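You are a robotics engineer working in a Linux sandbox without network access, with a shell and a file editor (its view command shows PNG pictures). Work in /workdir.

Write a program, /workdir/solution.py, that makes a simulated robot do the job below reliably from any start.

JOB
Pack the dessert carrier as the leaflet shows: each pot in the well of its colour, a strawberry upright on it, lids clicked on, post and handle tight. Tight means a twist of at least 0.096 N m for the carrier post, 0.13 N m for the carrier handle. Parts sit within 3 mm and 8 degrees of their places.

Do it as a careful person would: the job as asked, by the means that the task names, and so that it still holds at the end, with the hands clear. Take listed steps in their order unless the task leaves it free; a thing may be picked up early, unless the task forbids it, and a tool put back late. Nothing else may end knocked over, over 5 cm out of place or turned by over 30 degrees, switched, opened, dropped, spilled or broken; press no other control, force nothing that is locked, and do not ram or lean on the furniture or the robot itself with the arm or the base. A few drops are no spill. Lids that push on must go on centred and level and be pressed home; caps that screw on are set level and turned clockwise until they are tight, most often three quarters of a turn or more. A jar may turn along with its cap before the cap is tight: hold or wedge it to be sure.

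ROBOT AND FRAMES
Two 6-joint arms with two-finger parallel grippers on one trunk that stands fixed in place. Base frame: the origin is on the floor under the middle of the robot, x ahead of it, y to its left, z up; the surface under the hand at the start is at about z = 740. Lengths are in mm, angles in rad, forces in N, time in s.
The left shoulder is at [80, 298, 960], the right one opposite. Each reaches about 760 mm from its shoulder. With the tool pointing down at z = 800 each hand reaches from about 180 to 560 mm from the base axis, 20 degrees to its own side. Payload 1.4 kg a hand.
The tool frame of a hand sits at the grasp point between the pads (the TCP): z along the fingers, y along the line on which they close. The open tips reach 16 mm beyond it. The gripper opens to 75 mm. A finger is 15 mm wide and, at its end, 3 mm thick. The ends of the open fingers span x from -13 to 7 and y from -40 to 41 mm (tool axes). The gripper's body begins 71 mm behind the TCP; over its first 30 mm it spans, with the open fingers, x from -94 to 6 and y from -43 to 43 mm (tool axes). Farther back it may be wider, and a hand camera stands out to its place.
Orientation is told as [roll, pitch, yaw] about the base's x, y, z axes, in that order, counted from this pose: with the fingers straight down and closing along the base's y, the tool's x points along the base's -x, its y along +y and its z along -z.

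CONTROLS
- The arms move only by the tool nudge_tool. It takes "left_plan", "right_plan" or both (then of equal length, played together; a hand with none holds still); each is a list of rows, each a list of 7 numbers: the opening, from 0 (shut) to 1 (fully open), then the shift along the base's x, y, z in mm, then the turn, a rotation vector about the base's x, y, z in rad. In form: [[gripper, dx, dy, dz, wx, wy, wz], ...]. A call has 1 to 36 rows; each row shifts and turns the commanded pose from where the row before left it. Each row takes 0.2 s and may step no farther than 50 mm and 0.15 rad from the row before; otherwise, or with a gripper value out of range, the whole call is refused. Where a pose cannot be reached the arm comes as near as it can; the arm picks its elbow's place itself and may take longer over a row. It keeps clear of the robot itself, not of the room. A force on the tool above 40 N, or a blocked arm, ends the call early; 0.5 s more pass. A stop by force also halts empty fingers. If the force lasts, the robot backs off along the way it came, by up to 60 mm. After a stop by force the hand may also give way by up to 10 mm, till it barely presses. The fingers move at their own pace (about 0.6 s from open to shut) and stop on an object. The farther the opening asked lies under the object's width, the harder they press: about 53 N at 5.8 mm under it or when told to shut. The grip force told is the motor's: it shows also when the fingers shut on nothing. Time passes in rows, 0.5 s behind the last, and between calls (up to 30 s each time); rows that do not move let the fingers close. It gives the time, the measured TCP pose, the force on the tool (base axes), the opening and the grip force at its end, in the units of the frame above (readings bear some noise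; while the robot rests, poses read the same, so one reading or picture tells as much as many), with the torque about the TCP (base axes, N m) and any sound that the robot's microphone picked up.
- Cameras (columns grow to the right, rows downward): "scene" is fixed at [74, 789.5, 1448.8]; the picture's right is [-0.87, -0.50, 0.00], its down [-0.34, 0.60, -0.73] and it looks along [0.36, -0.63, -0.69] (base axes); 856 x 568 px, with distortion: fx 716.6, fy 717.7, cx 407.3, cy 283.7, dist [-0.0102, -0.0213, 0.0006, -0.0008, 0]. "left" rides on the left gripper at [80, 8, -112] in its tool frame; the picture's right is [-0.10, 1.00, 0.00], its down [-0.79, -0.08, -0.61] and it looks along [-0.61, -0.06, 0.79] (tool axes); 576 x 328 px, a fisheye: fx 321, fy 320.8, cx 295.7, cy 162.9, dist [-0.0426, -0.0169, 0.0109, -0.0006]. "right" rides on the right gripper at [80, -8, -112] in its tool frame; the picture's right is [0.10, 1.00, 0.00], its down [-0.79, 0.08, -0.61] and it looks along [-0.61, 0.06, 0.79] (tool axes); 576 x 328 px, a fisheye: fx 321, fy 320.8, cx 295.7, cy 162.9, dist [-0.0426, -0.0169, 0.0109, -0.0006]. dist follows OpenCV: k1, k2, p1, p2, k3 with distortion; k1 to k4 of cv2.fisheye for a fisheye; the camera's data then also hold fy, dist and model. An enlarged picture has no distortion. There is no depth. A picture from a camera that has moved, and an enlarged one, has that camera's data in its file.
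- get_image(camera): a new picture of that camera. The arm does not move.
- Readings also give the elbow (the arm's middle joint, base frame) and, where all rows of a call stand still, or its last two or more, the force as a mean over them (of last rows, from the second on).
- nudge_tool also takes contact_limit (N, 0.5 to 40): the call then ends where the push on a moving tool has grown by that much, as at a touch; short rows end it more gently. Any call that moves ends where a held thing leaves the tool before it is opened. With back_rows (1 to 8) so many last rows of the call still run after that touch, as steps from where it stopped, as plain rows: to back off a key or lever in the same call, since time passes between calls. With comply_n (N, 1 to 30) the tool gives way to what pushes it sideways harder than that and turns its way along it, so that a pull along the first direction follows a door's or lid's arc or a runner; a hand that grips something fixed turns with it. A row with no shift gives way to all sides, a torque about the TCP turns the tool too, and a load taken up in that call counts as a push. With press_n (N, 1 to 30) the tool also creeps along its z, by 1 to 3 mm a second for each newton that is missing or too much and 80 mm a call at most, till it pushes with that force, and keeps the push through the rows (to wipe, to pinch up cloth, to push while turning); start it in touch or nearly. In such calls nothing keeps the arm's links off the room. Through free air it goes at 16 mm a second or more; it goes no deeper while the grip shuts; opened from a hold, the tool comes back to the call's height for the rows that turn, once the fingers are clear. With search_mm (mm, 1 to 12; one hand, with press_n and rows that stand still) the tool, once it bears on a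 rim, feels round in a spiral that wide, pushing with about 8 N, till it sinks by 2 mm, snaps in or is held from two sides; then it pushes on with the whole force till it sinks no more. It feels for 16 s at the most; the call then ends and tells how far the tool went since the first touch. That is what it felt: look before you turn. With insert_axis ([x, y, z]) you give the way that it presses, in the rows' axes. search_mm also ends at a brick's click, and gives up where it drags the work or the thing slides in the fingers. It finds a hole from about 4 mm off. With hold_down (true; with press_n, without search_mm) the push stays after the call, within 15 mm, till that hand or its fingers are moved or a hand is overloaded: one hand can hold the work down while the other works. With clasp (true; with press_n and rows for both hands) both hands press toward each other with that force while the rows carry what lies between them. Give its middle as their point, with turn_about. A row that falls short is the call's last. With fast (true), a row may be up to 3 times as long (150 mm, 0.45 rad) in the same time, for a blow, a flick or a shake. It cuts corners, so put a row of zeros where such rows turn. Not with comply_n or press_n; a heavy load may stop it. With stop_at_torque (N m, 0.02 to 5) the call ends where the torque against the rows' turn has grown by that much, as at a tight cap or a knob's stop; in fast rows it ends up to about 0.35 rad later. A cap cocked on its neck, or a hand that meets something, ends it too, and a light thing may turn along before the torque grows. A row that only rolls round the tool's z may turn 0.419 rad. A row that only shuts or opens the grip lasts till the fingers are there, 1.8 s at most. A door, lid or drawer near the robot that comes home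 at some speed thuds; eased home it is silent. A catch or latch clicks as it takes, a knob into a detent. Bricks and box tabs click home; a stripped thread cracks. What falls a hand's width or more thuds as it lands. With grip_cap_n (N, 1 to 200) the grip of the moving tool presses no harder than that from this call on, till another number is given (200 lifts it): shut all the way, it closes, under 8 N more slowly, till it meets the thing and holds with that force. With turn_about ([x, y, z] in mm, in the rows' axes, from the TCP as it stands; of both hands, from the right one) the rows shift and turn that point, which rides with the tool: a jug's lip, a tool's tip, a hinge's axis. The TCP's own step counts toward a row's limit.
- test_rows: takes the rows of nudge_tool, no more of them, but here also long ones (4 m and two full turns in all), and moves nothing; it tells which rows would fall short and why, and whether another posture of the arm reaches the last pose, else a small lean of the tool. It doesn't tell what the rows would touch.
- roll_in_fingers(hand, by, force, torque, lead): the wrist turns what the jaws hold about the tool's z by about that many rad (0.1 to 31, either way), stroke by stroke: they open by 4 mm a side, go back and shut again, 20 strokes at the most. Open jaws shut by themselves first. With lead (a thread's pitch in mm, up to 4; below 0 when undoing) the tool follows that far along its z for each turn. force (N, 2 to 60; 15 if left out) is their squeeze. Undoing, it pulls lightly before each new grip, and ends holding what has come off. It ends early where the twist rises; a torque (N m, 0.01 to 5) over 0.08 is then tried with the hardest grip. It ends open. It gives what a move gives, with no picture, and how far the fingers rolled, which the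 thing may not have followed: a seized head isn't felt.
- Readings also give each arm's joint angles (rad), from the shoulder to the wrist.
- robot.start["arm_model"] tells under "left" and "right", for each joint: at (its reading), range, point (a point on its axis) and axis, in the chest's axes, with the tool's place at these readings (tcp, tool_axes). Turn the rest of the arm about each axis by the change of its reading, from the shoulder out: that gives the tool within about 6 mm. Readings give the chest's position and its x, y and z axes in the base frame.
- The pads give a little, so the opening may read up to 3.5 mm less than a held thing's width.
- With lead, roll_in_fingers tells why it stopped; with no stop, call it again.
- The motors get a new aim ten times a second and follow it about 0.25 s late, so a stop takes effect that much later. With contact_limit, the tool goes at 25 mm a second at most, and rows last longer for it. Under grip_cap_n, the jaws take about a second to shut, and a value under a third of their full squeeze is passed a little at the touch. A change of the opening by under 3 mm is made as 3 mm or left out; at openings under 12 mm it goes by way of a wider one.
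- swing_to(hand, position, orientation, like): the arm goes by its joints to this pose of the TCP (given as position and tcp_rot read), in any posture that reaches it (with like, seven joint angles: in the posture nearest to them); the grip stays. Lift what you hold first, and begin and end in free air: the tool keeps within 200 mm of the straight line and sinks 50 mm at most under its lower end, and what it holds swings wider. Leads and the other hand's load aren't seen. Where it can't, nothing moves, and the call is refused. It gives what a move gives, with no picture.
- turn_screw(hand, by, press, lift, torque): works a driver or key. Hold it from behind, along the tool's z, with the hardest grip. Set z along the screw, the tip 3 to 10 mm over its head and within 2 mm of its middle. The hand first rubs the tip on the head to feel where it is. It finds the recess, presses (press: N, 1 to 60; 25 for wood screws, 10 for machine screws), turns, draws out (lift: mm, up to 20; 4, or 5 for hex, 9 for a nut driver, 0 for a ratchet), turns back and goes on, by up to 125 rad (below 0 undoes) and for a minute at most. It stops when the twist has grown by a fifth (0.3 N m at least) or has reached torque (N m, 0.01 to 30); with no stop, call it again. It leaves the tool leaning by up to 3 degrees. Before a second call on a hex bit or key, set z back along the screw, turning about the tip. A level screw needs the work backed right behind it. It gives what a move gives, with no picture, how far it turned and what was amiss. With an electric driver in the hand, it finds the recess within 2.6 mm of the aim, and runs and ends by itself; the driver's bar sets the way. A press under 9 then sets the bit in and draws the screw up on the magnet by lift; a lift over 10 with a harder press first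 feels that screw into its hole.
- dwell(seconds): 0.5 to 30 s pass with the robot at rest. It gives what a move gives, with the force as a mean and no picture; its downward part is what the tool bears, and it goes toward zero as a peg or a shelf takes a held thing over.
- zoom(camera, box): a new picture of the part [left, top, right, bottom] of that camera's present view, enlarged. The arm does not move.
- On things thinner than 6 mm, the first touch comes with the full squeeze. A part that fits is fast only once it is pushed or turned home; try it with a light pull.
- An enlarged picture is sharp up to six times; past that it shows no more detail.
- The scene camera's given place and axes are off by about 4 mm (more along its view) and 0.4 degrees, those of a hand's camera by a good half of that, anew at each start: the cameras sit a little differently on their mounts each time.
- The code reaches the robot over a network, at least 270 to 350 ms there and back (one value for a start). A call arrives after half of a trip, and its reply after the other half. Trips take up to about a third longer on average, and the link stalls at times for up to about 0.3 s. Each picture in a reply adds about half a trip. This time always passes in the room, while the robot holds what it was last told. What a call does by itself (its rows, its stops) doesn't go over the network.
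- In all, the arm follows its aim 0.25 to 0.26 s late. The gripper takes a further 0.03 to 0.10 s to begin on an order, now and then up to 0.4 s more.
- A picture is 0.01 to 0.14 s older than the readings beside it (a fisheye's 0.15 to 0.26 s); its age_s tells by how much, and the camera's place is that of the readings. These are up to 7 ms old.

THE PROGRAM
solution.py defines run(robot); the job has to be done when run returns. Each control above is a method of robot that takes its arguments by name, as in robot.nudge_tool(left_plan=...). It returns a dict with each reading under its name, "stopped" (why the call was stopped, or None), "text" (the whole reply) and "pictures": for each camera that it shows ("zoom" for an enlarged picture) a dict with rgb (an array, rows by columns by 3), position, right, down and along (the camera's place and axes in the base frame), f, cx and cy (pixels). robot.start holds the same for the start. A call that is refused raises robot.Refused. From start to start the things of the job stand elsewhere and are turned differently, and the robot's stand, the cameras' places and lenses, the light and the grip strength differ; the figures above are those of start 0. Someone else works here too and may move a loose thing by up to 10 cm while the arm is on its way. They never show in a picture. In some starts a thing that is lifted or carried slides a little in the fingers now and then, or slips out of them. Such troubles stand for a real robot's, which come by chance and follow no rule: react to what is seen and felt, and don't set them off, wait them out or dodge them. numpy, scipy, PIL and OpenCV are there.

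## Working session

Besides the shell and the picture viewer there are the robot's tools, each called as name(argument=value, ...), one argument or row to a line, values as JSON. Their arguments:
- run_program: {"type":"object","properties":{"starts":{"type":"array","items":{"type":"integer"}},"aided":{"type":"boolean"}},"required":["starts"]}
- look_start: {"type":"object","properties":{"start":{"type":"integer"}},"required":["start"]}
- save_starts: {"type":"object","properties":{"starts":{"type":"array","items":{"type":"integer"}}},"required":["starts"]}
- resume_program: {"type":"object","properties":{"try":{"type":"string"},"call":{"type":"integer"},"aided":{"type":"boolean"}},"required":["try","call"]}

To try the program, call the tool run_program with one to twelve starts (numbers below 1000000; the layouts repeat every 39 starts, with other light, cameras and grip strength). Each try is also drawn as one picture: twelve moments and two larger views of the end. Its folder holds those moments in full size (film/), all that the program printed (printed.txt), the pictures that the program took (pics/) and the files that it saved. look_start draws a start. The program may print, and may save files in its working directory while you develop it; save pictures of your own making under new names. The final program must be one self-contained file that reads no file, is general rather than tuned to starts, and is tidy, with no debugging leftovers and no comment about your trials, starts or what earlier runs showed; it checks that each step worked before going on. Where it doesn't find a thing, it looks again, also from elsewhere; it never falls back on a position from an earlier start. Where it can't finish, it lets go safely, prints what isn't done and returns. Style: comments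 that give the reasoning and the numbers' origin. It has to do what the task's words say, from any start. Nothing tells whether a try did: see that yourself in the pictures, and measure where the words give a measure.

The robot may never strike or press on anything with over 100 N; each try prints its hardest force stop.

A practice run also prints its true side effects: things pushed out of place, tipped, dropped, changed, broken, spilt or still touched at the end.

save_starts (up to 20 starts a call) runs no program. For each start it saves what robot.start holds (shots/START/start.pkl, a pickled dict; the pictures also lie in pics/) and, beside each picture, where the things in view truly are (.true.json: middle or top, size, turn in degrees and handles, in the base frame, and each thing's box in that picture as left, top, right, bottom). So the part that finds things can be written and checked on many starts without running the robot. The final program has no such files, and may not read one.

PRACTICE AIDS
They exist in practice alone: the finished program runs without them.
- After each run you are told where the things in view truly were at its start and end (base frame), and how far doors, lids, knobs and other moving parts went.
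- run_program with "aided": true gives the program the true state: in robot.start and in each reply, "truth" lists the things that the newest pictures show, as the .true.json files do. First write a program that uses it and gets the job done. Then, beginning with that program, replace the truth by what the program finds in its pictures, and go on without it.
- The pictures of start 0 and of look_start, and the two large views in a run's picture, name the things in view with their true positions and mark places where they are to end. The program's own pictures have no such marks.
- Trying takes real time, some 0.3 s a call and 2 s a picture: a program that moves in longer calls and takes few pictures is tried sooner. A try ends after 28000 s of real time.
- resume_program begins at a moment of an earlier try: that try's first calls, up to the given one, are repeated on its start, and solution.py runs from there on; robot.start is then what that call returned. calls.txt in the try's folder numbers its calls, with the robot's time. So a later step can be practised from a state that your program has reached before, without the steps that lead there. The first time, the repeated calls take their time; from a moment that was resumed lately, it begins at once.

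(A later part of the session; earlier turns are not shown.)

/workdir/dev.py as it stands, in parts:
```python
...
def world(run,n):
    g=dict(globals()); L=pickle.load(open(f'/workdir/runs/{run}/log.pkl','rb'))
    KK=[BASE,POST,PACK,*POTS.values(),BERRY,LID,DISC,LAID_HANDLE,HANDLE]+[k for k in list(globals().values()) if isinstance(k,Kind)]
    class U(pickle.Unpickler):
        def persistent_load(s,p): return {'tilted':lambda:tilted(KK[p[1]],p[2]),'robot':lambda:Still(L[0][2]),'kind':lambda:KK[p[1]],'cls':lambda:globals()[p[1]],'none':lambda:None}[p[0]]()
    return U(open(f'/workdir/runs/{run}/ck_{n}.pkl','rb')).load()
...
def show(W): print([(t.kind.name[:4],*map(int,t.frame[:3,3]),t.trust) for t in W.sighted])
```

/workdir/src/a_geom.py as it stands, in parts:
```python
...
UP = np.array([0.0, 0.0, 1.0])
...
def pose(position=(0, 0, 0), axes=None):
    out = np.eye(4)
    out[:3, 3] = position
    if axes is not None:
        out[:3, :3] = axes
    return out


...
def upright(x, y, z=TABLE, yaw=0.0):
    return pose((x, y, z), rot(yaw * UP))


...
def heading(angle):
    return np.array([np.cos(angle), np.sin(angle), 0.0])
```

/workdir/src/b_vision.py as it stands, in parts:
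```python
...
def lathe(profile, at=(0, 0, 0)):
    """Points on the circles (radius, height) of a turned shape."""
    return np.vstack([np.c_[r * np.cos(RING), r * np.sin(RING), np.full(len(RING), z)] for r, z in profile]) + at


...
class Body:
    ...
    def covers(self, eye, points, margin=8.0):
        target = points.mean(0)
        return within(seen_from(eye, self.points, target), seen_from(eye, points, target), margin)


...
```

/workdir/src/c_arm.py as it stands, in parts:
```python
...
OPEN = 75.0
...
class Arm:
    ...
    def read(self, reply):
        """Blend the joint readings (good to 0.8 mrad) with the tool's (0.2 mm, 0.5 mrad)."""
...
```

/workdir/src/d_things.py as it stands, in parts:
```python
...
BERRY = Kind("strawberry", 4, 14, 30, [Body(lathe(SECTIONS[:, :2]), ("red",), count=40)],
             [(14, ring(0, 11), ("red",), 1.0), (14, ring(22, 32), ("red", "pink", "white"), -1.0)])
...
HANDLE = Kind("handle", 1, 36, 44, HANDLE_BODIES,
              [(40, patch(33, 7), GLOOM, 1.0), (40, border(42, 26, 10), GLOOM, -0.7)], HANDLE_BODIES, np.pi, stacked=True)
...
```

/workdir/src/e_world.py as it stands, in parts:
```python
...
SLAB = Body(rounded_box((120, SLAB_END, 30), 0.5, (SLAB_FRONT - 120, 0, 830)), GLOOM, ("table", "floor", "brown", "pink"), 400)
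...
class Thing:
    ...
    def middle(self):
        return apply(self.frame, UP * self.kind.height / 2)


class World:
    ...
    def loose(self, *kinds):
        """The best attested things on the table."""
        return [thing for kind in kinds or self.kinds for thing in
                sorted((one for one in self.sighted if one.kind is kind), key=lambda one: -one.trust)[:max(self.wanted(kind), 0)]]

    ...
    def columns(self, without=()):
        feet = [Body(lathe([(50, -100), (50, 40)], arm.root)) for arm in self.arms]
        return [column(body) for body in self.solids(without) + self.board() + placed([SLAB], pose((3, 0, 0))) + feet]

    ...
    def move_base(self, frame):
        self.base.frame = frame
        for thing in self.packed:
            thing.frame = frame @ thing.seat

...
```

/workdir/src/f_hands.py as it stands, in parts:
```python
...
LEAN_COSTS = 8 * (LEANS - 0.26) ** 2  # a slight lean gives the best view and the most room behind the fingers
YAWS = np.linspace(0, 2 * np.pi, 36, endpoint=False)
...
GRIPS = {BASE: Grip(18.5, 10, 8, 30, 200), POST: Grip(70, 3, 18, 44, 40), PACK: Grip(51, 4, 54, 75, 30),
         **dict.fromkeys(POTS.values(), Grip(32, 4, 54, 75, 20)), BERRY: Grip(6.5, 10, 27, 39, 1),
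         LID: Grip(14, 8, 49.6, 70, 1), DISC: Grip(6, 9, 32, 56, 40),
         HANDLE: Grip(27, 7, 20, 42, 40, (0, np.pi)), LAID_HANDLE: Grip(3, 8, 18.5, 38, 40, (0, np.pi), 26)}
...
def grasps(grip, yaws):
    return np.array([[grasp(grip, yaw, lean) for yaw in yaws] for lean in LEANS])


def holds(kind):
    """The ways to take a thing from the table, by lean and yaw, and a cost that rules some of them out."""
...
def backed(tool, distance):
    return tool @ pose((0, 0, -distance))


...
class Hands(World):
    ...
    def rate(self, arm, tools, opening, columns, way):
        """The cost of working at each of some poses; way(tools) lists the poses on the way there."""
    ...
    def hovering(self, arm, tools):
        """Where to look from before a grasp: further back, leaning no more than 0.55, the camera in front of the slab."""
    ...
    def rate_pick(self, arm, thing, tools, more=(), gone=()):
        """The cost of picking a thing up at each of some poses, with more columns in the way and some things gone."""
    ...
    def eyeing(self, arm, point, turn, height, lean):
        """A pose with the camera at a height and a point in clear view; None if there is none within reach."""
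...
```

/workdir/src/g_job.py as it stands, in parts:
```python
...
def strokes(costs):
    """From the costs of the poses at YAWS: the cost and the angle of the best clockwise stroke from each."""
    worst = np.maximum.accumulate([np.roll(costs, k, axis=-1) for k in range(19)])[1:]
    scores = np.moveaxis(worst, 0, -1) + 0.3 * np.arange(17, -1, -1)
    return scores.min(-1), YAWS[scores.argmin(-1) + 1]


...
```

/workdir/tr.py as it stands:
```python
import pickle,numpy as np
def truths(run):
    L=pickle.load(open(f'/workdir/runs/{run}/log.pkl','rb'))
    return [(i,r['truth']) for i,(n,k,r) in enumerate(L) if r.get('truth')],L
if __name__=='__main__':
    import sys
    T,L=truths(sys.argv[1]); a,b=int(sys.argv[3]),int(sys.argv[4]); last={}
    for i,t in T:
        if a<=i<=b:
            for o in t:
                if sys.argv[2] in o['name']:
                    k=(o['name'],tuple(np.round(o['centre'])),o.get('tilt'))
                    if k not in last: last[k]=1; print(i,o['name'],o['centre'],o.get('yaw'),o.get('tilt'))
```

View /workdir/v/a.png

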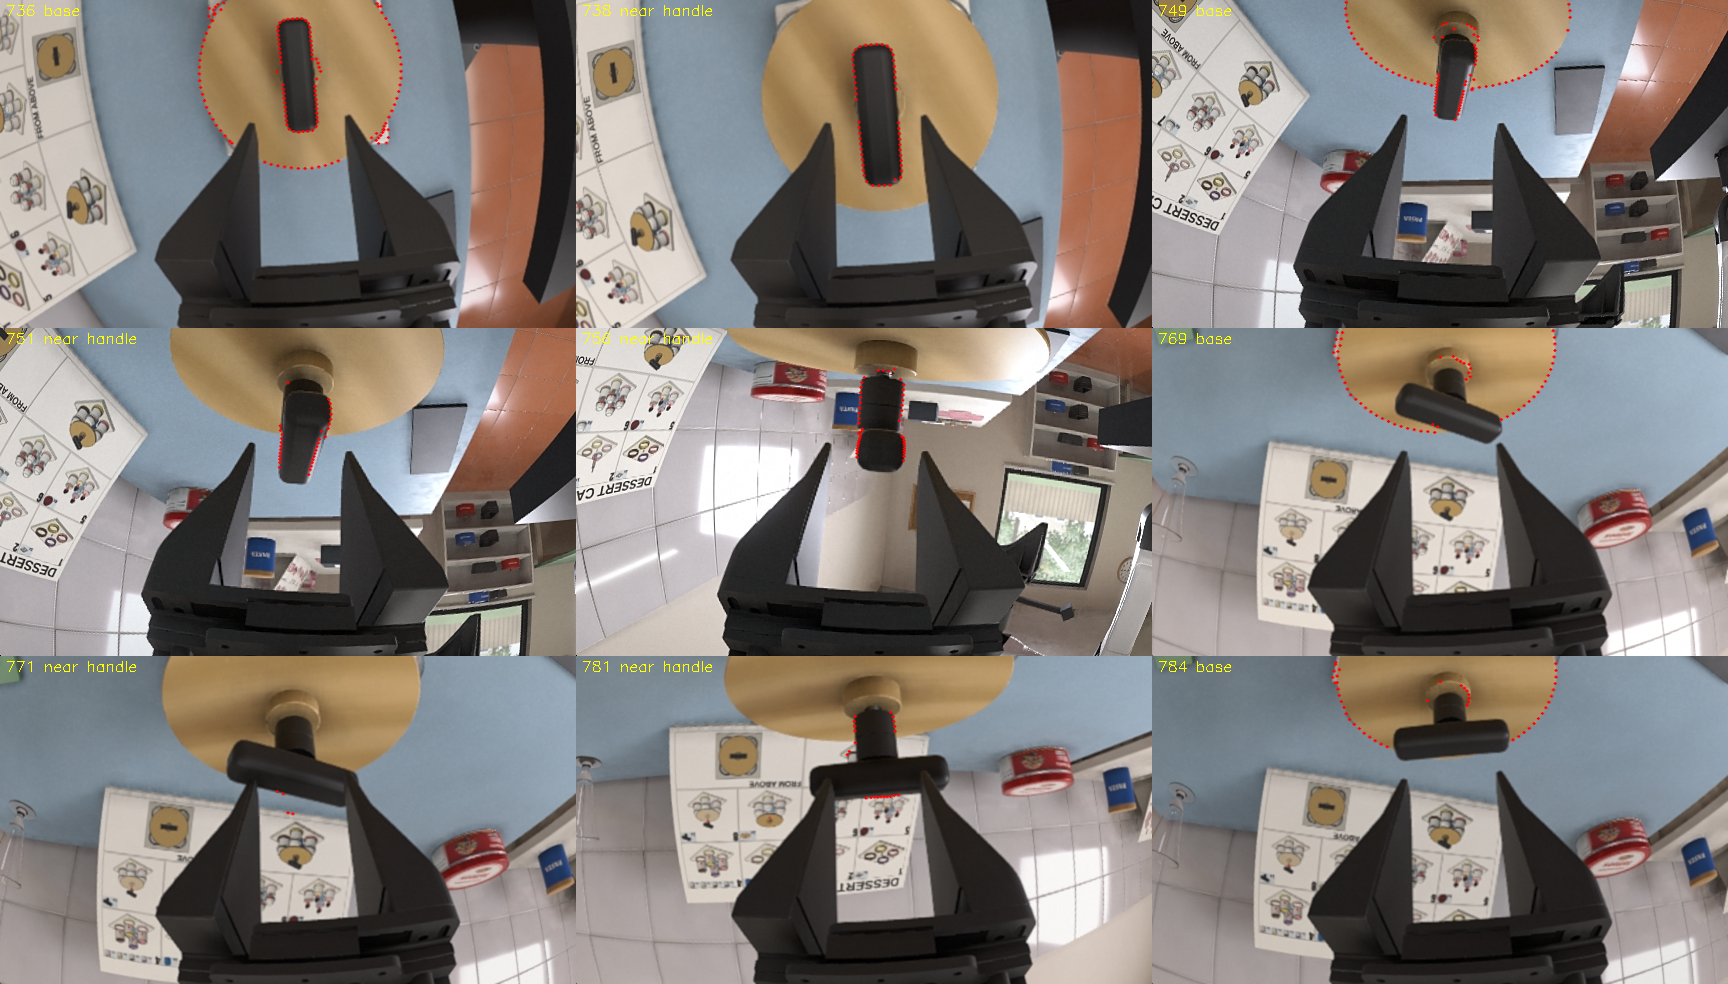

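```bash
cd /workdir && grep -E "^(40[6-9]|41[01]|44[0-3]|47[2-6]|49[0-5]) " runs/049_start343/dev.txt | sed 's/  */ /g' | cut -c1-330; grep -h "robot's body" runs/*/dev.txt | wc -l;  grep -l "robot's body" runs/*/dev.txt; grep -E "world|site|plan straw|anyway" runs/049_start343/dev.txt | sed 's/  */ /g' | cut -c1-200
```

```text
406 base 0.78 90 [ 1.63 0.89 -0.46 -0.08 -0.13 -0.22] [0.6 0.41 0.84 0.25 0.27 0.31]
406 SECOND 7 0.9 72 [-0.58 -0.02 -0.13] [-0.58 -0.01 -0.13] -4.628845777543068
406 CKPT put a strawberry on the purple pot None
406 travel left 845.1942220253808 -4.0 [ 253.07 405.47 1020. ]
407 travel right 844.4531243823066 -4.0 [-36.54 144.49 977.72]
408 SHORT h, approached as far as the arm can: row 19 (row 19: the arm would meet the robot's body; short by 23.0 mm and 0.035 rad
410 TROUBLE the right arm did not get to its goal
410 travel right 845.2383527648888 -4.0 [ 253.07 -405.47 1020. ]
411 travel left 843.9030546741008 -4.0 [ 250. 300. 1020.]
440 base 0.73 24 [ 0.12 -2.58 0.32 -0.01 0.02 -0.31] [2.41 1.46 2.6 0.45 0.45 1.26]
440 base 0.18 15 [ 7.87 -2.43 5.11 -0.11 0.2 0.63] [2.94 1.51 2.46 0.45 0.45 1.39]
440 base 0.57 124 [-0.46 -2.09 0.08 0.02 -0.01 -0.17] [1.63 1.4 1.83 0.43 0.37 0.65]
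440 base 0.06 13 [ 0.3 0.14 0.15 -0. 0. 0.02] [3.7 2.15 2.92 0.45 0.46 1.52]
440 base 0.6 110 [-1.04 -1.74 -0.04 0. -0.04 -0.13] [1.32 1.74 1.85 0.43 0.39 0.86]
440 base 0.02 3 [-0.56 -0.62 0.01 0.01 -0.01 0. ] [3.38 3.27 3. 0.46 0.46 1.72]
440 base 0.7 290 [-0.05 -2.7 -1.57 0. -0.03 0.31] [0.63 0.74 1.07 0.3 0.29 0.27]
440 base 0.07 17 [-0.42 0.29 -0.23 0. -0. -0.27] [3.33 1.67 2.49 0.45 0.46 1.42]
440 base 0.63 149 [-0.24 -1.88 0.32 0.02 -0.02 0.43] [1.2 1.32 1.83 0.37 0.39 0.47]
440 base 0.69 227 [-1.14 -1.57 -1.01 0.1 0.11 0.36] [0.82 0.48 1.1 0.31 0.35 0.29]
440 base 0.68 226 [-0.16 -2.2 -0.96 0.12 0.1 -0.97] [0.82 0.48 1.1 0.31 0.36 0.29]
440 base 0.69 160 [ 0.21 -2.01 0.04 -0.03 -0.07 0.15] [0.76 0.95 1.48 0.38 0.37 0.35]
440 base 0.06 13 [ 0.46 0.76 -0.14 -0.02 0.01 -0.01] [3.02 2.7 2.54 0.45 0.45 1.7 ]
440 base 0.0 0 [0. 0. 0. 0. 0. 0.] [4. 4. 3. 0.46 0.46 1.72]
440 base 0.0 0 [0. 0. 0. 0. 0. 0.] [4. 4. 3. 0.46 0.46 1.72]
440 base 0.01 2 [ 0.08 0.69 0.35 -0.02 -0.01 0.06] [3.89 3.66 2.92 0.46 0.46 1.71]
440 base 0.94 15 [-1.69 3.19 1.06 -0.04 -0.02 0.08] [2.79 2.48 2.4 0.45 0.45 1.43]
440 base 0.03 6 [ 0.32 -0.4 -0. 0.01 0.01 0. ] [3.49 3.24 3. 0.46 0.46 1.72]
440 base 0.77 311 [-1.34 0.38 -0.11 0.04 -0.27 0.27] [0.57 1.08 1.08 0.34 0.31 0.35]
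440 base 0.1 23 [-0.04 1.63 0.59 -0.02 -0. -0. ] [3.32 2.1 2.43 0.45 0.46 1.72]
440 base 0.7 235 [-1.36 0.73 -0.04 0.03 -0.17 0.58] [1.2 1.64 1.46 0.37 0.36 0.51]
440 base 0.7 236 [-0.55 0.39 -0.2 0.08 -0.07 -0.47] [1.22 1.65 1.48 0.37 0.37 0.53]
440 base 0.71 294 [-1.25 -1.15 -1.03 -0.01 -0.01 0.18] [0.91 0.92 1.2 0.33 0.33 0.36]
440 base 0.08 18 [-0.04 0.48 0.03 -0.02 -0. 0.18] [3.89 1.62 2.98 0.45 0.46 1.52]
440 base 0.81 116 [-0.34 -0.61 -0.77 0.02 -0.08 0.3 ] [0.85 2.06 1.94 0.39 0.42 0.58]
440 base 0.01 1 [-0.07 0.17 0. -0. -0. 0. ] [3.95 3.68 3. 0.46 0.46 1.72]
440 travel right 844.4531243823066 -4.0 [-36.61 144.47 977.72]
441 SHORT h, approached as far as the arm can: row 13 (row 13: the arm would meet the robot's body; short by 14.0 mm and 0.017 rad
443 TROUBLE the right arm did not get to its goal
443 travel right 844.860574419989 -4.0 [ 253.07 -405.47 1020. ]
473 base 0.71 24 [ 1.41 -2.52 0.95 0.02 0. -0.52] [2.42 1.45 2.61 0.45 0.45 1.27]
473 base 0.13 11 [ 6.68 -1.63 4.29 -0.12 0.17 0.89] [3.09 1.66 2.55 0.46 0.45 1.48]
473 base 0.6 132 [ 0.65 -2.38 0.59 0.04 -0.02 -0.41] [1.62 1.4 1.83 0.43 0.37 0.63]
473 base 0.1 21 [ 1.08 0.57 0.78 0.02 -0.03 -0.16] [3.52 2.37 2.56 0.45 0.45 1.5 ]
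473 base 0.59 114 [-0.31 -2.2 0.01 0.02 -0. -0.47] [1.25 1.72 1.82 0.43 0.38 0.79]
473 base 0.04 7 [-0.3 -0.34 0.01 0.01 -0.01 0. ] [3.56 3.49 3. 0.46 0.46 1.72]
473 base 0.73 300 [ 0.76 -2.74 -1.58 0.06 -0.02 0.14] [0.63 0.74 1.07 0.31 0.3 0.28]
473 base 0.09 21 [-0.41 -1.17 0.1 0.03 -0.01 -0.03] [3.39 1.72 2.39 0.45 0.46 1.71]
473 base 0.62 138 [ 0.42 -2.37 0.82 0. 0.01 0.15] [1.24 1.42 1.92 0.38 0.4 0.48]
473 base 0.68 227 [ 0.62 -2.31 -0.67 0.01 0.12 0.04] [0.84 0.49 1.14 0.32 0.36 0.29]
473 base 0.67 224 [ 0.41 1.31 -0.84 0. 0.09 -1.03] [0.84 0.49 1.14 0.32 0.36 0.29]
473 base 0.71 166 [ 2.35 -2.01 0.88 0.02 -0.07 -0.07] [0.79 0.97 1.5 0.38 0.36 0.36]
473 base 0.13 29 [-0.81 -0.43 -0.24 0.02 -0.03 -0. ] [2.9 2.54 2.48 0.45 0.45 1.72]
473 base 0.0 0 [0. 0. 0. 0. 0. 0.] [4. 4. 3. 0.46 0.46 1.72]
473 base 0.0 0 [0. 0. 0. 0. 0. 0.] [4. 4. 3. 0.46 0.46 1.72]
473 base 0.02 4 [-0.32 1.09 0.12 -0.01 -0. 0. ] [3.92 3.61 2.98 0.46 0.46 1.72]
473 base 1.0 15 [-0.9 3.06 1.33 -0.05 -0.03 0.29] [2.6 2.48 2.41 0.45 0.45 1.39]
473 base 0.02 4 [ 0.5 -0.62 -0.01 0.01 0.01 0.01] [3.72 3.58 2.99 0.46 0.46 1.72]
473 base 0.76 308 [ 0.55 -0.12 0.14 0.08 -0.28 0.08] [0.58 1.07 1.03 0.33 0.31 0.35]
473 base 0.12 29 [-1.87 4.57 0.13 -0.07 -0.03 0. ] [3.35 1.79 2.57 0.45 0.46 1.72]
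473 base 0.67 223 [-0.11 0.2 -0.15 0. -0.16 0.41] [1.21 1.68 1.53 0.37 0.37 0.53]
473 base 0.68 225 [-0.96 3.17 0.49 -0.04 -0.1 -0.57] [1.21 1.67 1.53 0.37 0.37 0.53]
473 base 0.69 285 [ 0.55 -1.42 -0.51 0.03 -0.01 -0.14] [0.94 0.93 1.23 0.32 0.33 0.36]
473 base 0.11 25 [ 0.26 -1.68 0.01 0.03 0. -0.05] [3.88 1.32 2.97 0.45 0.46 1.34]
473 base 0.81 110 [ 1.6 -1.89 -1.11 0.06 -0.1 -0.12] [0.84 2.14 2. 0.39 0.41 0.59]
473 base 0.05 7 [ 0.62 -1.5 -0. 0.03 0.01 -0. ] [3.78 2.46 3. 0.45 0.46 1.72]
473 travel right 844.4531243823066 -4.0 [-36.5 144.26 977.72]
474 SHORT h, approached as far as the arm can: row 13 (row 13: the arm would meet the robot's body; short by 12.0 mm and 0.017 rad
475 TROUBLE the right arm did not get to its goal
475 travel right 845.2452950396864 -4.0 [ 253.07 -405.47 1020. ]
476 travel left 843.8356007064518 -4.0 [ 250. 300. 1020.]
490 travel left 843.7333140876025 -4.0 [ 253.07 405.47 1020. ]
491 travel right 845.4487472575647 -4.0 [ 250. -300. 1020.]
492 SHORT pproached as far as the arm can: row 8 (row 8: joint 4 at its end (1 is at the shoulder); short by 7.0 mm and 0.07 rad)
494 TROUBLE the right arm did not get to its goal
494 travel right 845.2775883166714 -4.0 [ 253.07 -405.47 1020. ]
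495 travel left 843.7955514544205 -4.0 [ 250. 300. 1020.]
4
runs/049_start343/dev.txt
48 world [('cool', 393, 479, 739, 2.5), ('yell', 439, 366, 739, 2.5), ('pink', 451, 262, 739, 2.5), ('purp', 628, 280, 739, 2.5), ('purp', 588, 272, 739, 0.576), ('brow', 597, 161, 740, 2.5), ('stra',
48 site 1.6 [441.12 61.2 ] [0. 0.] []
308 anyway strawberry [280. 492. 748.] (np.float64(1.0), 120, array([-0.03, -0.01, 1. ]), array([277.73, 491.65, 740. ]), np.float64(81.0), np.float64(68.0))
308 plan strawberry [277.73 491.65 740. ] 0.7 0 0.13 21
339 anyway strawberry [368. 204. 748.] (np.float64(1.0), 120, array([-0.03, 0.04, 1. ]), array([366.04, 202.47, 740. ]), np.float64(81.0), np.float64(55.0))
339 plan strawberry [366.04 202.47 740. ] 0.7 0 0.13 23
373 anyway strawberry [296. 144. 748.] (np.float64(1.0), 80, array([-0.04, 0. , 1. ]), array([295.13, 143.05, 740. ]), np.float64(54.0), np.float64(35.0))
373 plan strawberry [295.13 143.05 740. ] 0.7 0 0.13 11
```

```bash
cd /workdir && for s in 338 345 347 350 342; do echo "== $s"; awk '/CKPT put the keeper/{f=1} f' runs/049_start$s/dev.txt | awk '$2=="plan"{printf "\n%s c%s a%s l%s",$1,$(NF-3),$(NF-2),$(NF-1)} $2=="near"{printf " near %s",$3} $2=="turn"{printf " turn %s %s",$3,$4} $2=="pull"||$2=="TROUBLE"||$2=="lower"||$2=="dip"{printf "\n %s",substr($0,1,90)}' | head -48 | sed 's/  */ /g' | paste -sd'|' | cut -c1-1700; done; python3 - <<'EOF'
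from tr import *
T,L=truths('049_start342'); last=None
for i,t in T:
    for o in t:
        if 'handle' in o['name'] and o['centre'][2]>870 and (o['centre'][2],o['yaw'])!=last: last=(o['centre'][2],o['yaw']); print((i,*last),end=' ')
EOF
```

```text
== 338
|653 c1.1 a1 l0.26 near 0.99| 664 TROUBLE the right arm did not get to its goal|696 c1.4 a1 l0.4 near 0.96 near 1.0| 725 dip [0. 0.] [-0.32 0.18 0.69 -0.02 0.09 0.07] [-0.39 0.38 4.92]|728 c2.2 a0 l0.4 near 1.0| 742 dip [0. 0.] [-0.77 0.3 10.48 0.4 0.72 0.03] [-1.24 0.99 4.08]| 748 dip [1.73 1. ] [0.29 2.31 3.76 1.04 1.13 0.21] [-1.42 1.09 3.11]| 749 lower [-0.19 2.08 3.73 0.89 1.11 0.26] [ 1.27 -0.86 6.37] turn 130 True| 752 pull 2.9 3.4 [ 1.56 -1.64 -3.1 ]|755 c7.1 a0 l0.55 near 0.83 turn 10 False|769 c7.7 a1 l0.8 near 0.41 turn 90 True|784 c3.5 a0 l0.4 near 0.81 turn 80 True|798 c6.4 a0 l0.55 near 0.89 turn 10 True|810 c7.7 a1 l0.8 near 0.46 turn 90 True|826 c3.5 a0 l0.4 near 0.83 turn 80 True|840 c6.4 a0 l0.55 near 0.87 turn 10 False|854 c7.3 a0 l0.55 near 0.88 turn 10 True|866 c6.3 a1 l0.7 near 0.95 turn 70 True|880 c3.1 a0 l0.4 near 0.77 turn 90 True|894 c6.1 a0 l0.4 near 0.86 turn 10 False|908 c6.8 a0 l0.55 near 0.92 turn 10 True|920 c6.3 a1 l0.7 near 0.98 turn 70 False|937 c2.5 a0 l0.4 near 0.83 turn 120 True|951 c7.0 a0 l0.55 near 1.0 turn 10 False|965 c6.2 a1 l0.7 near 0.97 turn 80 False|981 c2.8 a0 l0.4 near 0.86 turn 100 True|995 c6.0 a0 l0.4 near 0.98 turn 10 True|1009 c7.0 a0 l0.55 near 1.0 turn 10 False|1023 c6.3 a1 l0.7 near 0.86 turn 70 False|1039 c2.9 a0 l0.4 near 0.95 turn 100 True|1053 c6.5 a0 l0.55 near 1.0 turn 10 True|1066 c6.3 a1 l0.7 near 0.88 turn 80 False|1081 c2.6 a0 l0.4 near 1.0 turn 120 True| 1095 TROUBLE the handle does not come tight|1125 c6.2 a0 l0.4 near 1.0 turn 10 True|1138 c7.7 a1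 l0.8 near 0.92 turn 90 False|1154 c2.6 a0 l0.4 near 1.0 turn 120 False
== 345
|705 c0.9 a1 l0.26 near 0.85 near 0.61| 734 dip [0. 0.] [ 2.51 -0.87 3.74 -0.06 -0.24 0.06] [-1.5 0.65 4.43]|737 c2.0 a0 l0.4 near 1.0| 752 dip [0. 0.] [-1.17 1.28 7.09 0.88 1.09 -0. ] [-2.13 2.33 2.34]| 753 lower [-1.28 1.37 6.94 0.74 0.94 0.02] [ 0.57 -0.17 9.89] turn 140 False| 758 pull 6.7 6.8 [ 1.22 -1.23 -3.34]|761 c3.0 a1 l0.4 near 0.22|767 c6.0 a0 l0.4 near 0.84 turn 10 False|782 c6.6 a1 l0.4 near 0.28|788 c6.9 a0 l0.4 near 0.82 turn 10 False|803 c6.9 a1 l0.4 near 0.28|809 c7.8 a1 l0.8 near 0.27 turn 90 False|824 c3.0 a0 l0.4 near 0.83 turn 100 True|838 c6.4 a0 l0.4 near 0.81 turn 10 True|851 c7.7 a1 l0.8 near 0.27 turn 100 True|865 c3.8 a0 l0.4 near 0.83 turn 70 True|879 c6.4 a0 l0.4 near 0.91 turn 10 True|891 c7.7 a1 l0.8 near 0.28 turn 100 True|905 c3.8 a0 l0.4 near 0.95 turn 70 True|919 c6.4 a0 l0.4 near 0.93 turn 10 True|931 c7.7 a1 l0.8 near 0.35 turn 100 True|946 c3.8 a0 l0.4 near 0.86 turn 70 True|960 c6.4 a0 l0.4 near 0.95 turn 10 True|972 c7.7 a1 l0.8 near 0.52 turn 90 True|986 c3.5 a0 l0.4 near 1.0 turn 80 True|1000 c6.4 a0 l0.4 near 1.0 turn 10 False|1016 c7.3 a0 l0.55 near 1.0 turn 10 True|1028 c7.8 a1 l0.8 near 0.53 turn 90 True|1042 c3.7 a0 l0.4 near 1.0 turn 70 True|1056 c6.0 a0 l0.4 near 1.0 turn 10 True| 1068 TROUBLE the handle does not come tight|1098 c6.8 a0 l0.4 near 0.98 turn 10 False|1113 c7.8 a1 l0.8 near 0.57 turn 90 False|1129 c2.4 a0 l0.4 near 1.0 turn 120 True|1143 c6.6 a0 l0.4 near 1.0 turn 10 True|1155 c7.8 a1 l0.8 near 0.85 turn 90 False|1170 c7.5 a1 l0.4 near 0.93 turn 60 False|1185 c2.6 a0 l0.4 near 1.0 turn 110 False
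== 347
|788 c1.1 a1 l0.26 near 1.0 near 1.0| 817 dip [0. 0.] [-0.58 -0.25 -0.95 0.06 0.43 0.14] [0.02 0.07 4.61]|820 c1.2 a0 l0.13 near 1.0| 840 dip [0. 0.] [0.21 2.11 4.7 1.4 0.91 0.09] [-1.02 1.71 1.97]| 841 lower [0.37 1.52 4.46 1.21 0.81 0.09] [0.97 0.34 8.86] turn 180 False| 845 pull 4.8 11.7 [ 3.18 -1.98 -1.74]| 845 TROUBLE the handle has not caught its thread| 852 dip [0. 0.] [-0.58 2.54 2.78 1.14 1.02 -0.05] [-0.86 1.33 0.81]| 853 lower [-0.05 2.25 2.66 1.1 0.94 -0.04] [-1.16 1.34 5.78] turn 180 False| 857 pull 2.9 3.6 [ 1.53 -1.01 -3. ]|860 c1.9 a0 l0.26 near 0.86 turn 170 True|874 c1.9 a0 l0.13 near 0.86 turn 180 True|888 c1.9 a0 l0.13 near 0.88 turn 180 True|902 c1.9 a0 l0.13 near 0.88 turn 180 True|916 c1.9 a0 l0.13 near 0.98 turn 180 False|934 c1.9 a0 l0.13 near 0.9 turn 180 True|948 c1.9 a0 l0.13 near 0.96 turn 180 True|962 c1.9 a0 l0.13 near 0.98 turn 180 True|977 c1.9 a0 l0.13 near 1.0 turn 180 True|991 c1.9 a0 l0.26 near 1.0 turn 170 False|1008 c2.1 a0 l0.4 near 1.0 turn 130 False
== 350
|640 c1.1 a1 l0.26 near 0.84 near 0.97| 670 dip [0. 0.] [ 0.64 -1.93 1.63 -0.48 -0.07 0.09] [-0.09 0.2 5.56]|673 c1.3 a1 l0.13 near 0.76| 688 dip [0. 0.] [-0.73 -0.55 3.73 -0.87 1.52 -0.03] [-0.92 -1.23 0.76]| 689 lower [-0.31 -0.29 3.75 -0.81 1.44 -0.07] [-0.71 -0.42 6.79] turn 180 False| 693 pull 3.6 12.1 [ 1.11 0.94 -1.46]| 693 TROUBLE the handle has not caught its thread| 700 dip [0. 0.] [-0.37 -0.76 3.22 -1.04 1.21 -0.29] [-1.96 -1.35 1.3 ]| 701 lower [-0.42 -0.22 3.04 -0.93 1.27 -0.19] [-0.53 -0.94 6.12] turn 180 False| 705 pull 3.0 3.2 [ 1.72 0.81 -3.43]|708 c5.6 a0 l0.55 near 0.87 turn 20 False|723 c2.0 a1 l0.26 near 0.78 turn 170 True|738 c5.5 a0 l0.55 near 0.87 turn 30 True|751 c2.0 a1 l0.4 near 0.81 turn 130 True|765 c4.8 a0 l0.55 near 0.94 turn 50 True|778 c2.0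 a1 l0.4 near 0.93 turn 130 True|792 c4.9 a0 l0.55 near 0.96 turn 50 False|807 c2.0 a1 l0.26 near 0.78 turn 170 True|822 c5.5 a0 l0.55 near 1.0 turn 30 False|837 c2.0 a1 l0.26 near 0.78 turn 160 True|852 c5.2 a0 l0.55 near 1.0 turn 30 False|867 c5.5 a0 l0.55 near 1.0 turn 30 False|881 c2.2 a1 l0.13 near 0.9 turn 180 True|896 c2.1 a1 l0.13 near 0.88 turn 180 True|912 c2.1 a1 l0.13 near 0.9 turn 180 True|926 c2.2 a1 l0.13 near 0.94 turn 180 False|941 c2.1 a1 l0.26 near 0.88 turn 160 False
== 342
|601 c0.9 a1 l0.26 near 1.0 near 0.97| 631 dip [0. 0.] [-0.23 -1.1 1.49 -0.57 -0.17 0.11] [-0.17 0.29 5.53]|634 c2.3 a0 l0.4 near 0.98| 653 dip [0. 0.] [-0.58 1.44 4.37 1.21 1.18 -0.1 ] [-0.61 0.81 2.85]| 654 lower [-0.57 1.42 4.19 1.09 1.03 -0.09] [ 1.9 -0.51 6.95] turn 130 True| 657 pull 3.6 3.8 [ 2.5 -1.61 -3.03]|660 c3.4 a1 l0.4 near 0.93 turn 80 True|675 c3.2 a0 l0.4 near 0.83 turn 90 True|690 c3.2 a1 l0.55 near 0.92 turn 100 True|704 c3.5 a0 l0.4 near 0.93 turn 80 False|720 c5.3 a0 l0.4 near 0.84 turn 20 False|734 c3.0 a1 l0.55 near 0.64 turn 120 True|749 c3.7 a0 l0.4 near 0.93 turn 70 False|764 c3.1 a1 l0.55 near 1.0 turn 110 True|778 c3.6 a0 l0.4 near 0.93 turn 70 True|793 c3.2 a1 l0.55 near 0.98 turn 110 True|807 c3.7 a0 l0.4 near 0.93 turn 70 True|825 c3.2 a1 l0.55 near 1.0 turn 110 False|840 c2.6 a0 l0.4 near 1.0 turn 120 True|854 c3.2 a1 l0.4 near 0.98 turn 90 True|868 c3.3 a0 l0.4 near 0.95 turn 90 True|882 c3.2 a1 l0.4 near 1.0 turn 90 True|896 c3.2 a0 l0.4 near 0.95 turn 90 False|911 c3.3 a0 l0.4 near 0.95 turn 90 False
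(663, 891.0, 79.0) (669, 891.0, 78.0) (671, 890.0, 6.0) (672, 890.0, -2.0) (686, 890.0, -74.0) (687, 890.0, -92.0) (700, 890.0, -164.0) (701, 890.0, 168.0) (715, 890.0, 109.0) (752, 889.0, -20.0) (757, 889.0, -19.0) (759, 889.0, -86.0) (774, 889.0, -158.0) (775, 888.0, 163.0) (789, 888.0, 93.0) (803, 888.0, 21.0) (804, 888.0, -17.0) (821, 888.0, -88.0) (835, 887.0, -153.0) (848, 887.0, -154.0) (850, 887.0, 135.0) (851, 887.0, 87.0) (852, 887.0, 86.0) (864, 887.0, 14.0) (865, 887.0, -4.0) (876, 887.0, -3.0) (878, 886.0, -75.0) (879, 886.0, -93.0) (890, 886.0, -94.0) (892, 886.0, -165.0) (893, 886.0, 178.0) (906, 886.0, 176.0) 
```

```bash
cd /workdir && cat > t_h2.py <<'EOF'
exec(open('dev.py').read())
W=world('049_start343',406); W.arms[0].partner,W.arms[1].partner=W.arms[::-1]; show(W)
t=W.loose(BERRY)[0]
for arm in W.arms:
    arm.opening=OPEN
    print(arm.name,W.rate_pick(arm,t,t.frame@holds(BERRY)[0]).min(1).round(1))
    for turn in np.arange(-3,3.1,0.6):
        g=W.eyeing(arm,t.middle(),turn,1010,0.3)
        if g is not None: eye=(g@arm.mount)[:3,3]; print('  ',round(turn,1),g[:3,3].round(),eye.round(),round(np.arcsin(-g[2,0]),2),SLAB.covers(eye,t.middle()+lathe([(14,0)])).mean())
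EOF
python3 t_h2.py | cut -c1-200; cat > t_h3.py <<'EOF'
exec(open('dev.py').read())
for run in sorted(glob.glob('runs/049_*'))[:10:2]+sorted(glob.glob('runs/048_*'))[:10:3]:
    n=min(int(p.split('_')[-1][:-4]) for p in glob.glob(run+'/ck_*')); W=world(run[5:],n); W.arms[0].partner,W.arms[1].partner=W.arms[::-1]
    W.sighted=[]; W.scenery[:]=np.inf; W.green[:]=0
    for arm in W.arms:
        out=[]
        for reach in range(340,481,20):
            W.move_base(upright(*(arm.root[:2]+reach*heading(arm.side*0.65)[:2])))
            tools=W.base.frame@pose(UP*128)@grasps(GRIPS[HANDLE],YAWS)
            c,a=strokes(W.rate(arm,tools,42,W.columns(),lambda t:[backed(t,25),backed(t,60),W.hovering(arm,t)]))
            c=c+LEAN_COSTS[:,None]; c=np.concatenate([c[:,:18],c[:,18:]]); a=np.concatenate([a[:,:18],a[:,18:]])
            best=np.degrees(a[c.argmin(0),range(18)])
            # strokes for four turns
            k=tot=n=0
            while tot<1440 and n<99: s=int(round(best[k]/10)); tot+=10*s; k=(k-s)%18; n+=1
            out.append(f'{reach}:{n}({c.min(0).max():.0f})')
        print(run[5:],arm.name[0],*out)
EOF
python3 t_h3.py
```

```text
[('purp', 588, 272, 739, 0.576), ('stra', 209, 305, 740, 2.5), ('lid', 381, -112, 740, 2.5), ('keep', 531, -158, 740, 2.5), ('lid', 273, 45, 740, 2.5), ('hand', 273, -54, 739, 2.5), ('lid', 582, -310,
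left [  0.    0.    1.8 100.  100.  100.  100.  100.  100.  100.  100.  100. ]
   1.2 [192. 233. 925.] [ 148.  127. 1010.] 0.3 0.0
right [100.  100.  100.  100.  100.  100.  100.  100.  100.    3.8   3.  100. ]
   -1.2 [-37. 144. 978.] [-144.   59. 1010.] 0.7 1.0
   -0.6 [ 72. 142. 964.] [  -4.   32. 1010.] 0.6 1.0
   0.0 [175. 201. 939.] [ 154.   81. 1010.] 0.4 0.0
   0.6 [238. 153. 951.] [ 276.   31. 1010.] 0.5 0.0
   1.2 [323. 124. 964.] [ 405.   19. 1010.] 0.6 0.0
049_start338 l 340:9(5) 360:9(5) 380:17(6) 400:11(7) 420:10(100) 440:11(100) 460:11(100) 480:11(100)
049_start338 r 340:9(5) 360:17(6) 380:11(100) 400:11(100) 420:11(100) 440:11(100) 460:11(100) 480:10(100)
049_start342 l 340:9(5) 360:9(5) 380:10(6) 400:11(100) 420:10(100) 440:11(100) 460:10(100) 480:11(100)
049_start342 r 340:9(5) 360:9(5) 380:9(6) 400:11(7) 420:11(100) 440:11(100) 460:11(100) 480:11(100)
049_start344 l 340:9(6) 360:25(6) 380:11(100) 400:11(100) 420:11(100) 440:11(100) 460:11(100) 480:10(100)
049_start344 r 340:9(5) 360:9(5) 380:10(6) 400:11(100) 420:11(100) 440:11(100) 460:11(100) 480:11(100)
049_start347 l 340:9(5) 360:9(5) 380:9(5) 400:11(6) 420:11(100) 440:10(100) 460:11(100) 480:11(100)
049_start347 r 340:9(5) 360:9(5) 380:9(6) 400:10(6) 420:11(100) 440:11(100) 460:10(100) 480:11(100)
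049_start349 l 340:9(5) 360:9(5) 380:9(5) 400:11(6) 420:11(100) 440:10(100) 460:11(100) 480:11(100)
049_start349 r 340:9(5) 360:17(6) 380:11(7) 400:11(100) 420:11(100) 440:10(100) 460:11(100) 480:11(100)
048_start313 l 340:9(5) 360:9(5) 380:9(5) 400:11(6) 420:11(100) 440:10(100) 460:11(100) 480:11(100)
048_start313 r 340:9(5) 360:9(5) 380:9(5) 400:10(6) 420:11(100) 440:11(100) 460:10(100) 480:11(100)
048_start319 l 340:9(5) 360:9(5) 380:9(5) 400:11(6) 420:11(100) 440:10(100) 460:11(100) 480:11(100)
048_start319 r 340:9(5) 360:17(6) 380:11(7) 400:11(100) 420:11(100) 440:10(100) 460:11(100) 480:11(100)
048_start326 l 340:9(5) 360:9(5) 380:9(5) 400:11(6) 420:11(100) 440:10(100) 460:11(100) 480:11(100)
048_start326 r 340:9(5) 360:9(5) 380:9(5) 400:10(6) 420:11(100) 440:11(100) 460:10(100) 480:11(100)
048_start337 l 340:9(5) 360:9(5) 380:9(5) 400:11(6) 420:11(100) 440:10(100) 460:11(100) 480:11(100)
048_start337 r 340:17(6) 360:33(7) 380:11(100) 400:11(100) 420:11(100) 440:11(100) 460:11(100) 480:9(100)
```

```bash
cd /workdir && cat > t_h4.py <<'EOF'
import re,sys,glob,numpy as np
for run in sorted(glob.glob('runs/049_*')+glob.glob('runs/048_*')+glob.glob('runs/039_*')):
    L=open(run+'/dev.txt').read().split('\n'); kind='post'; out={'post':[],'handle':[]}; tot={'post':0,'handle':0}; why=''
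    for l in L:
        w=l.split()
        if 'CKPT put the keeper' in l: kind='handle'
        if len(w)>1 and w[1] in('STOPPED','SHORT'): why='T' if 'torque grew' in l else 'S' if w[1]=='SHORT' else 'O'
        if len(w)>1 and w[1]=='lower' : out[kind]=out[kind] if tot[kind]>400 else []; tot[kind]=tot[kind] if tot[kind]>400 else 0
        if len(w)>1 and w[1]=='turn':
            v=np.array(re.findall(r'\[([^\]]*)\]',l)[0].split(),float); tq=np.array(re.findall(r'\[([^\]]*)\]',l)[2].split(),float); a=abs(v[5]); tot[kind]+=a
            if w[3]=='False': out[kind].append(f'{why}{a:.0f}/{w[2]}@{tot[kind]:.0f}({tq[2]:.2f})')
            why=''
    print(run[5:8],run[14:],'P',*out['post'][-4:],'| H',*out['handle'][-6:])
EOF
python3 t_h4.py
```

```text
039 281 P T176/180@1435(-0.09) T10/180@1445(-0.10) | H T6/50@8(-0.01) T54/60@222(0.01) T72/100@665(0.04) T72/100@1027(-0.03) T31/70@1449(0.01) T11/160@1459(-0.02)
039 283 P T54/180@54(-0.01) T121/180@1434(-0.05) T4/180@1437(0.02) | H
039 288 P T178/180@1437(-0.03) T7/180@1444(-0.13) | H T23/50@715(-0.04) T21/60@1056(0.02) T21/40@1077(-0.02) T39/50@1266(-0.02) T54/60@1450(-0.02) T11/130@1461(0.00)
039 292 P T162/180@162(-0.02) T12/180@1433(-0.07) T5/180@1438(-0.01) | H
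039 293 P T50/180@1429(-0.10) T8/180@1437(-0.05) | H T46/80@466(0.02) T35/40@501(0.01) T58/90@560(-0.01) T25/90@715(0.00) T51/90@1455(0.02) T17/140@1472(0.02)
039 294 P T29/180@1438(-0.09) T2/180@1440(-0.09) | H T72/100@645(-0.01) T2/100@1475(0.02) T2/100@1476(-0.01)
039 296 P T176/180@1435(-0.08) T4/180@1439(-0.02) | H T31/180@1469(0.00) T1/170@1470(0.00)
039 297 P T5/180@1433(-0.04) T5/180@1438(0.03) | H T18/30@18(0.03) T7/180@335(0.04) T6/180@520(0.00) T5/180@526(0.01) T40/180@1464(-0.07) T4/120@1468(-0.03)
039 300 P | H
039 302 P T157/180@1416(-0.03) T8/180@1424(0.03) | H T32/70@152(-0.02) T23/40@175(-0.02) T50/60@357(0.03) T68/70@1085(-0.01) T24/120@1469(-0.03) T13/90@1483(0.04)
048 313 P T14/180@1433(-0.08) T5/180@1438(-0.11) | H T5/180@5(-0.04) T19/180@1463(0.00) T5/170@1467(0.02)
048 315 P T63/180@1442(-0.12) T6/180@1448(0.04) | H T1/180@1(-0.03) T37/50@38(-0.02) T64/100@654(0.02) T36/40@691(-0.02) T52/80@1464(-0.02) T16/130@1481(0.01)
048 316 P T178/180@1437(-0.03) T3/180@1440(-0.12) | H T11/120@11(-0.04) T50/60@162(0.00) T5/10@167(0.01) T31/120@1469(-0.01) T5/90@1474(0.01)
048 319 P T44/180@1432(0.01) T9/180@1441(-0.01) | H
048 323 P T34/180@1433(-0.08) T7/180@1440(-0.09) | H
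048 324 P T171/180@1429(-0.08) T6/180@1435(0.03) | H T66/90@652(0.01) T62/80@834(0.02) T65/90@1009(0.03) T71/80@1200(0.00) T91/100@1481(0.01) T1/100@1483(-0.01)
048 326 P T52/180@1440(-0.06) T3/180@1443(-0.07) | H T43/80@183(0.00) T51/80@373(0.03) T51/90@545(0.01) T37/90@1434(0.03) T34/50@1468(-0.04) T2/110@1470(0.00)
048 329 P T173/180@1432(-0.04) T14/170@1446(-0.09) | H T66/80@999(0.02) T98/100@1468(0.02) T2/80@1470(-0.01)
048 330 P T94/150@1431(-0.04) T13/150@1444(-0.04) | H T65/110@65(-0.02) T66/100@432(0.01) T13/110@1457(-0.01) T10/80@1466(0.02)
048 337 P T177/180@1436(-0.03) T6/180@1441(0.05) | H T72/80@463(-0.04) T68/70@653(-0.03) T53/90@896(-0.01) T93/100@1469(0.02) T5/90@1474(0.04)
049 338 P T18/180@1425(-0.02) T5/180@1431(0.03) | H T64/80@920(-0.02) T8/10@1039(0.03) T67/70@1106(0.04) T49/80@1265(-0.01) T51/90@1446(0.01) T18/120@1464(0.01)
049 340 P T104/170@1434(-0.10) T7/180@1441(-0.04) | H T52/90@193(0.00)
049 342 P T7/150@7(0.04) T171/180@1436(-0.06) T5/180@1440(-0.03) | H T59/80@459(0.00) T8/20@467(0.00) T67/70@654(0.04) T66/110@1082(-0.01) T3/90@1473(-0.05) T2/90@1475(-0.01)
049 343 P T54/180@1433(-0.05) T5/180@1439(-0.01) | H
049 344 P T157/180@1416(-0.05) T27/180@1443(-0.05) T2/170@1445(-0.06) | H T2/120@2(-0.03) T67/70@540(0.00) T63/80@713(0.02) T9/100@1462(-0.01) T5/90@1468(-0.03)
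049 345 P T28/180@28(-0.03) T152/180@1440(-0.07) T3/180@1442(-0.08) | H T6/10@1038(-0.01) T10/10@1227(0.01) T48/90@1275(0.00) T16/90@1421(-0.02) T41/60@1462(-0.01) T7/110@1469(0.03)
049 347 P T48/180@1437(-0.05) T4/180@1441(-0.10) | H T2/180@2(-0.03) T7/180@718(-0.03) T25/170@1463(-0.02) T3/130@1466(-0.05)
049 348 P T31/180@1428(-0.02) T11/150@1439(-0.09) | H T4/40@877(0.00) T90/140@987(-0.01) T77/140@1334(0.03) T35/80@1408(0.00) T16/130@1455(-0.02) T15/110@1470(0.04)
049 349 P T51/180@1430(-0.09) T5/180@1435(0.01) | H T2/120@2(-0.01) T72/80@286(0.04) T3/90@1474(-0.03) T2/80@1476(0.00)
049 350 P T2/180@1439(-0.07) T3/180@1443(0.07) | H T31/50@548(-0.03) T14/30@731(0.01) T8/30@899(0.02) T6/30@905(-0.02) T11/180@1456(-0.03) T11/160@1466(0.01)
```

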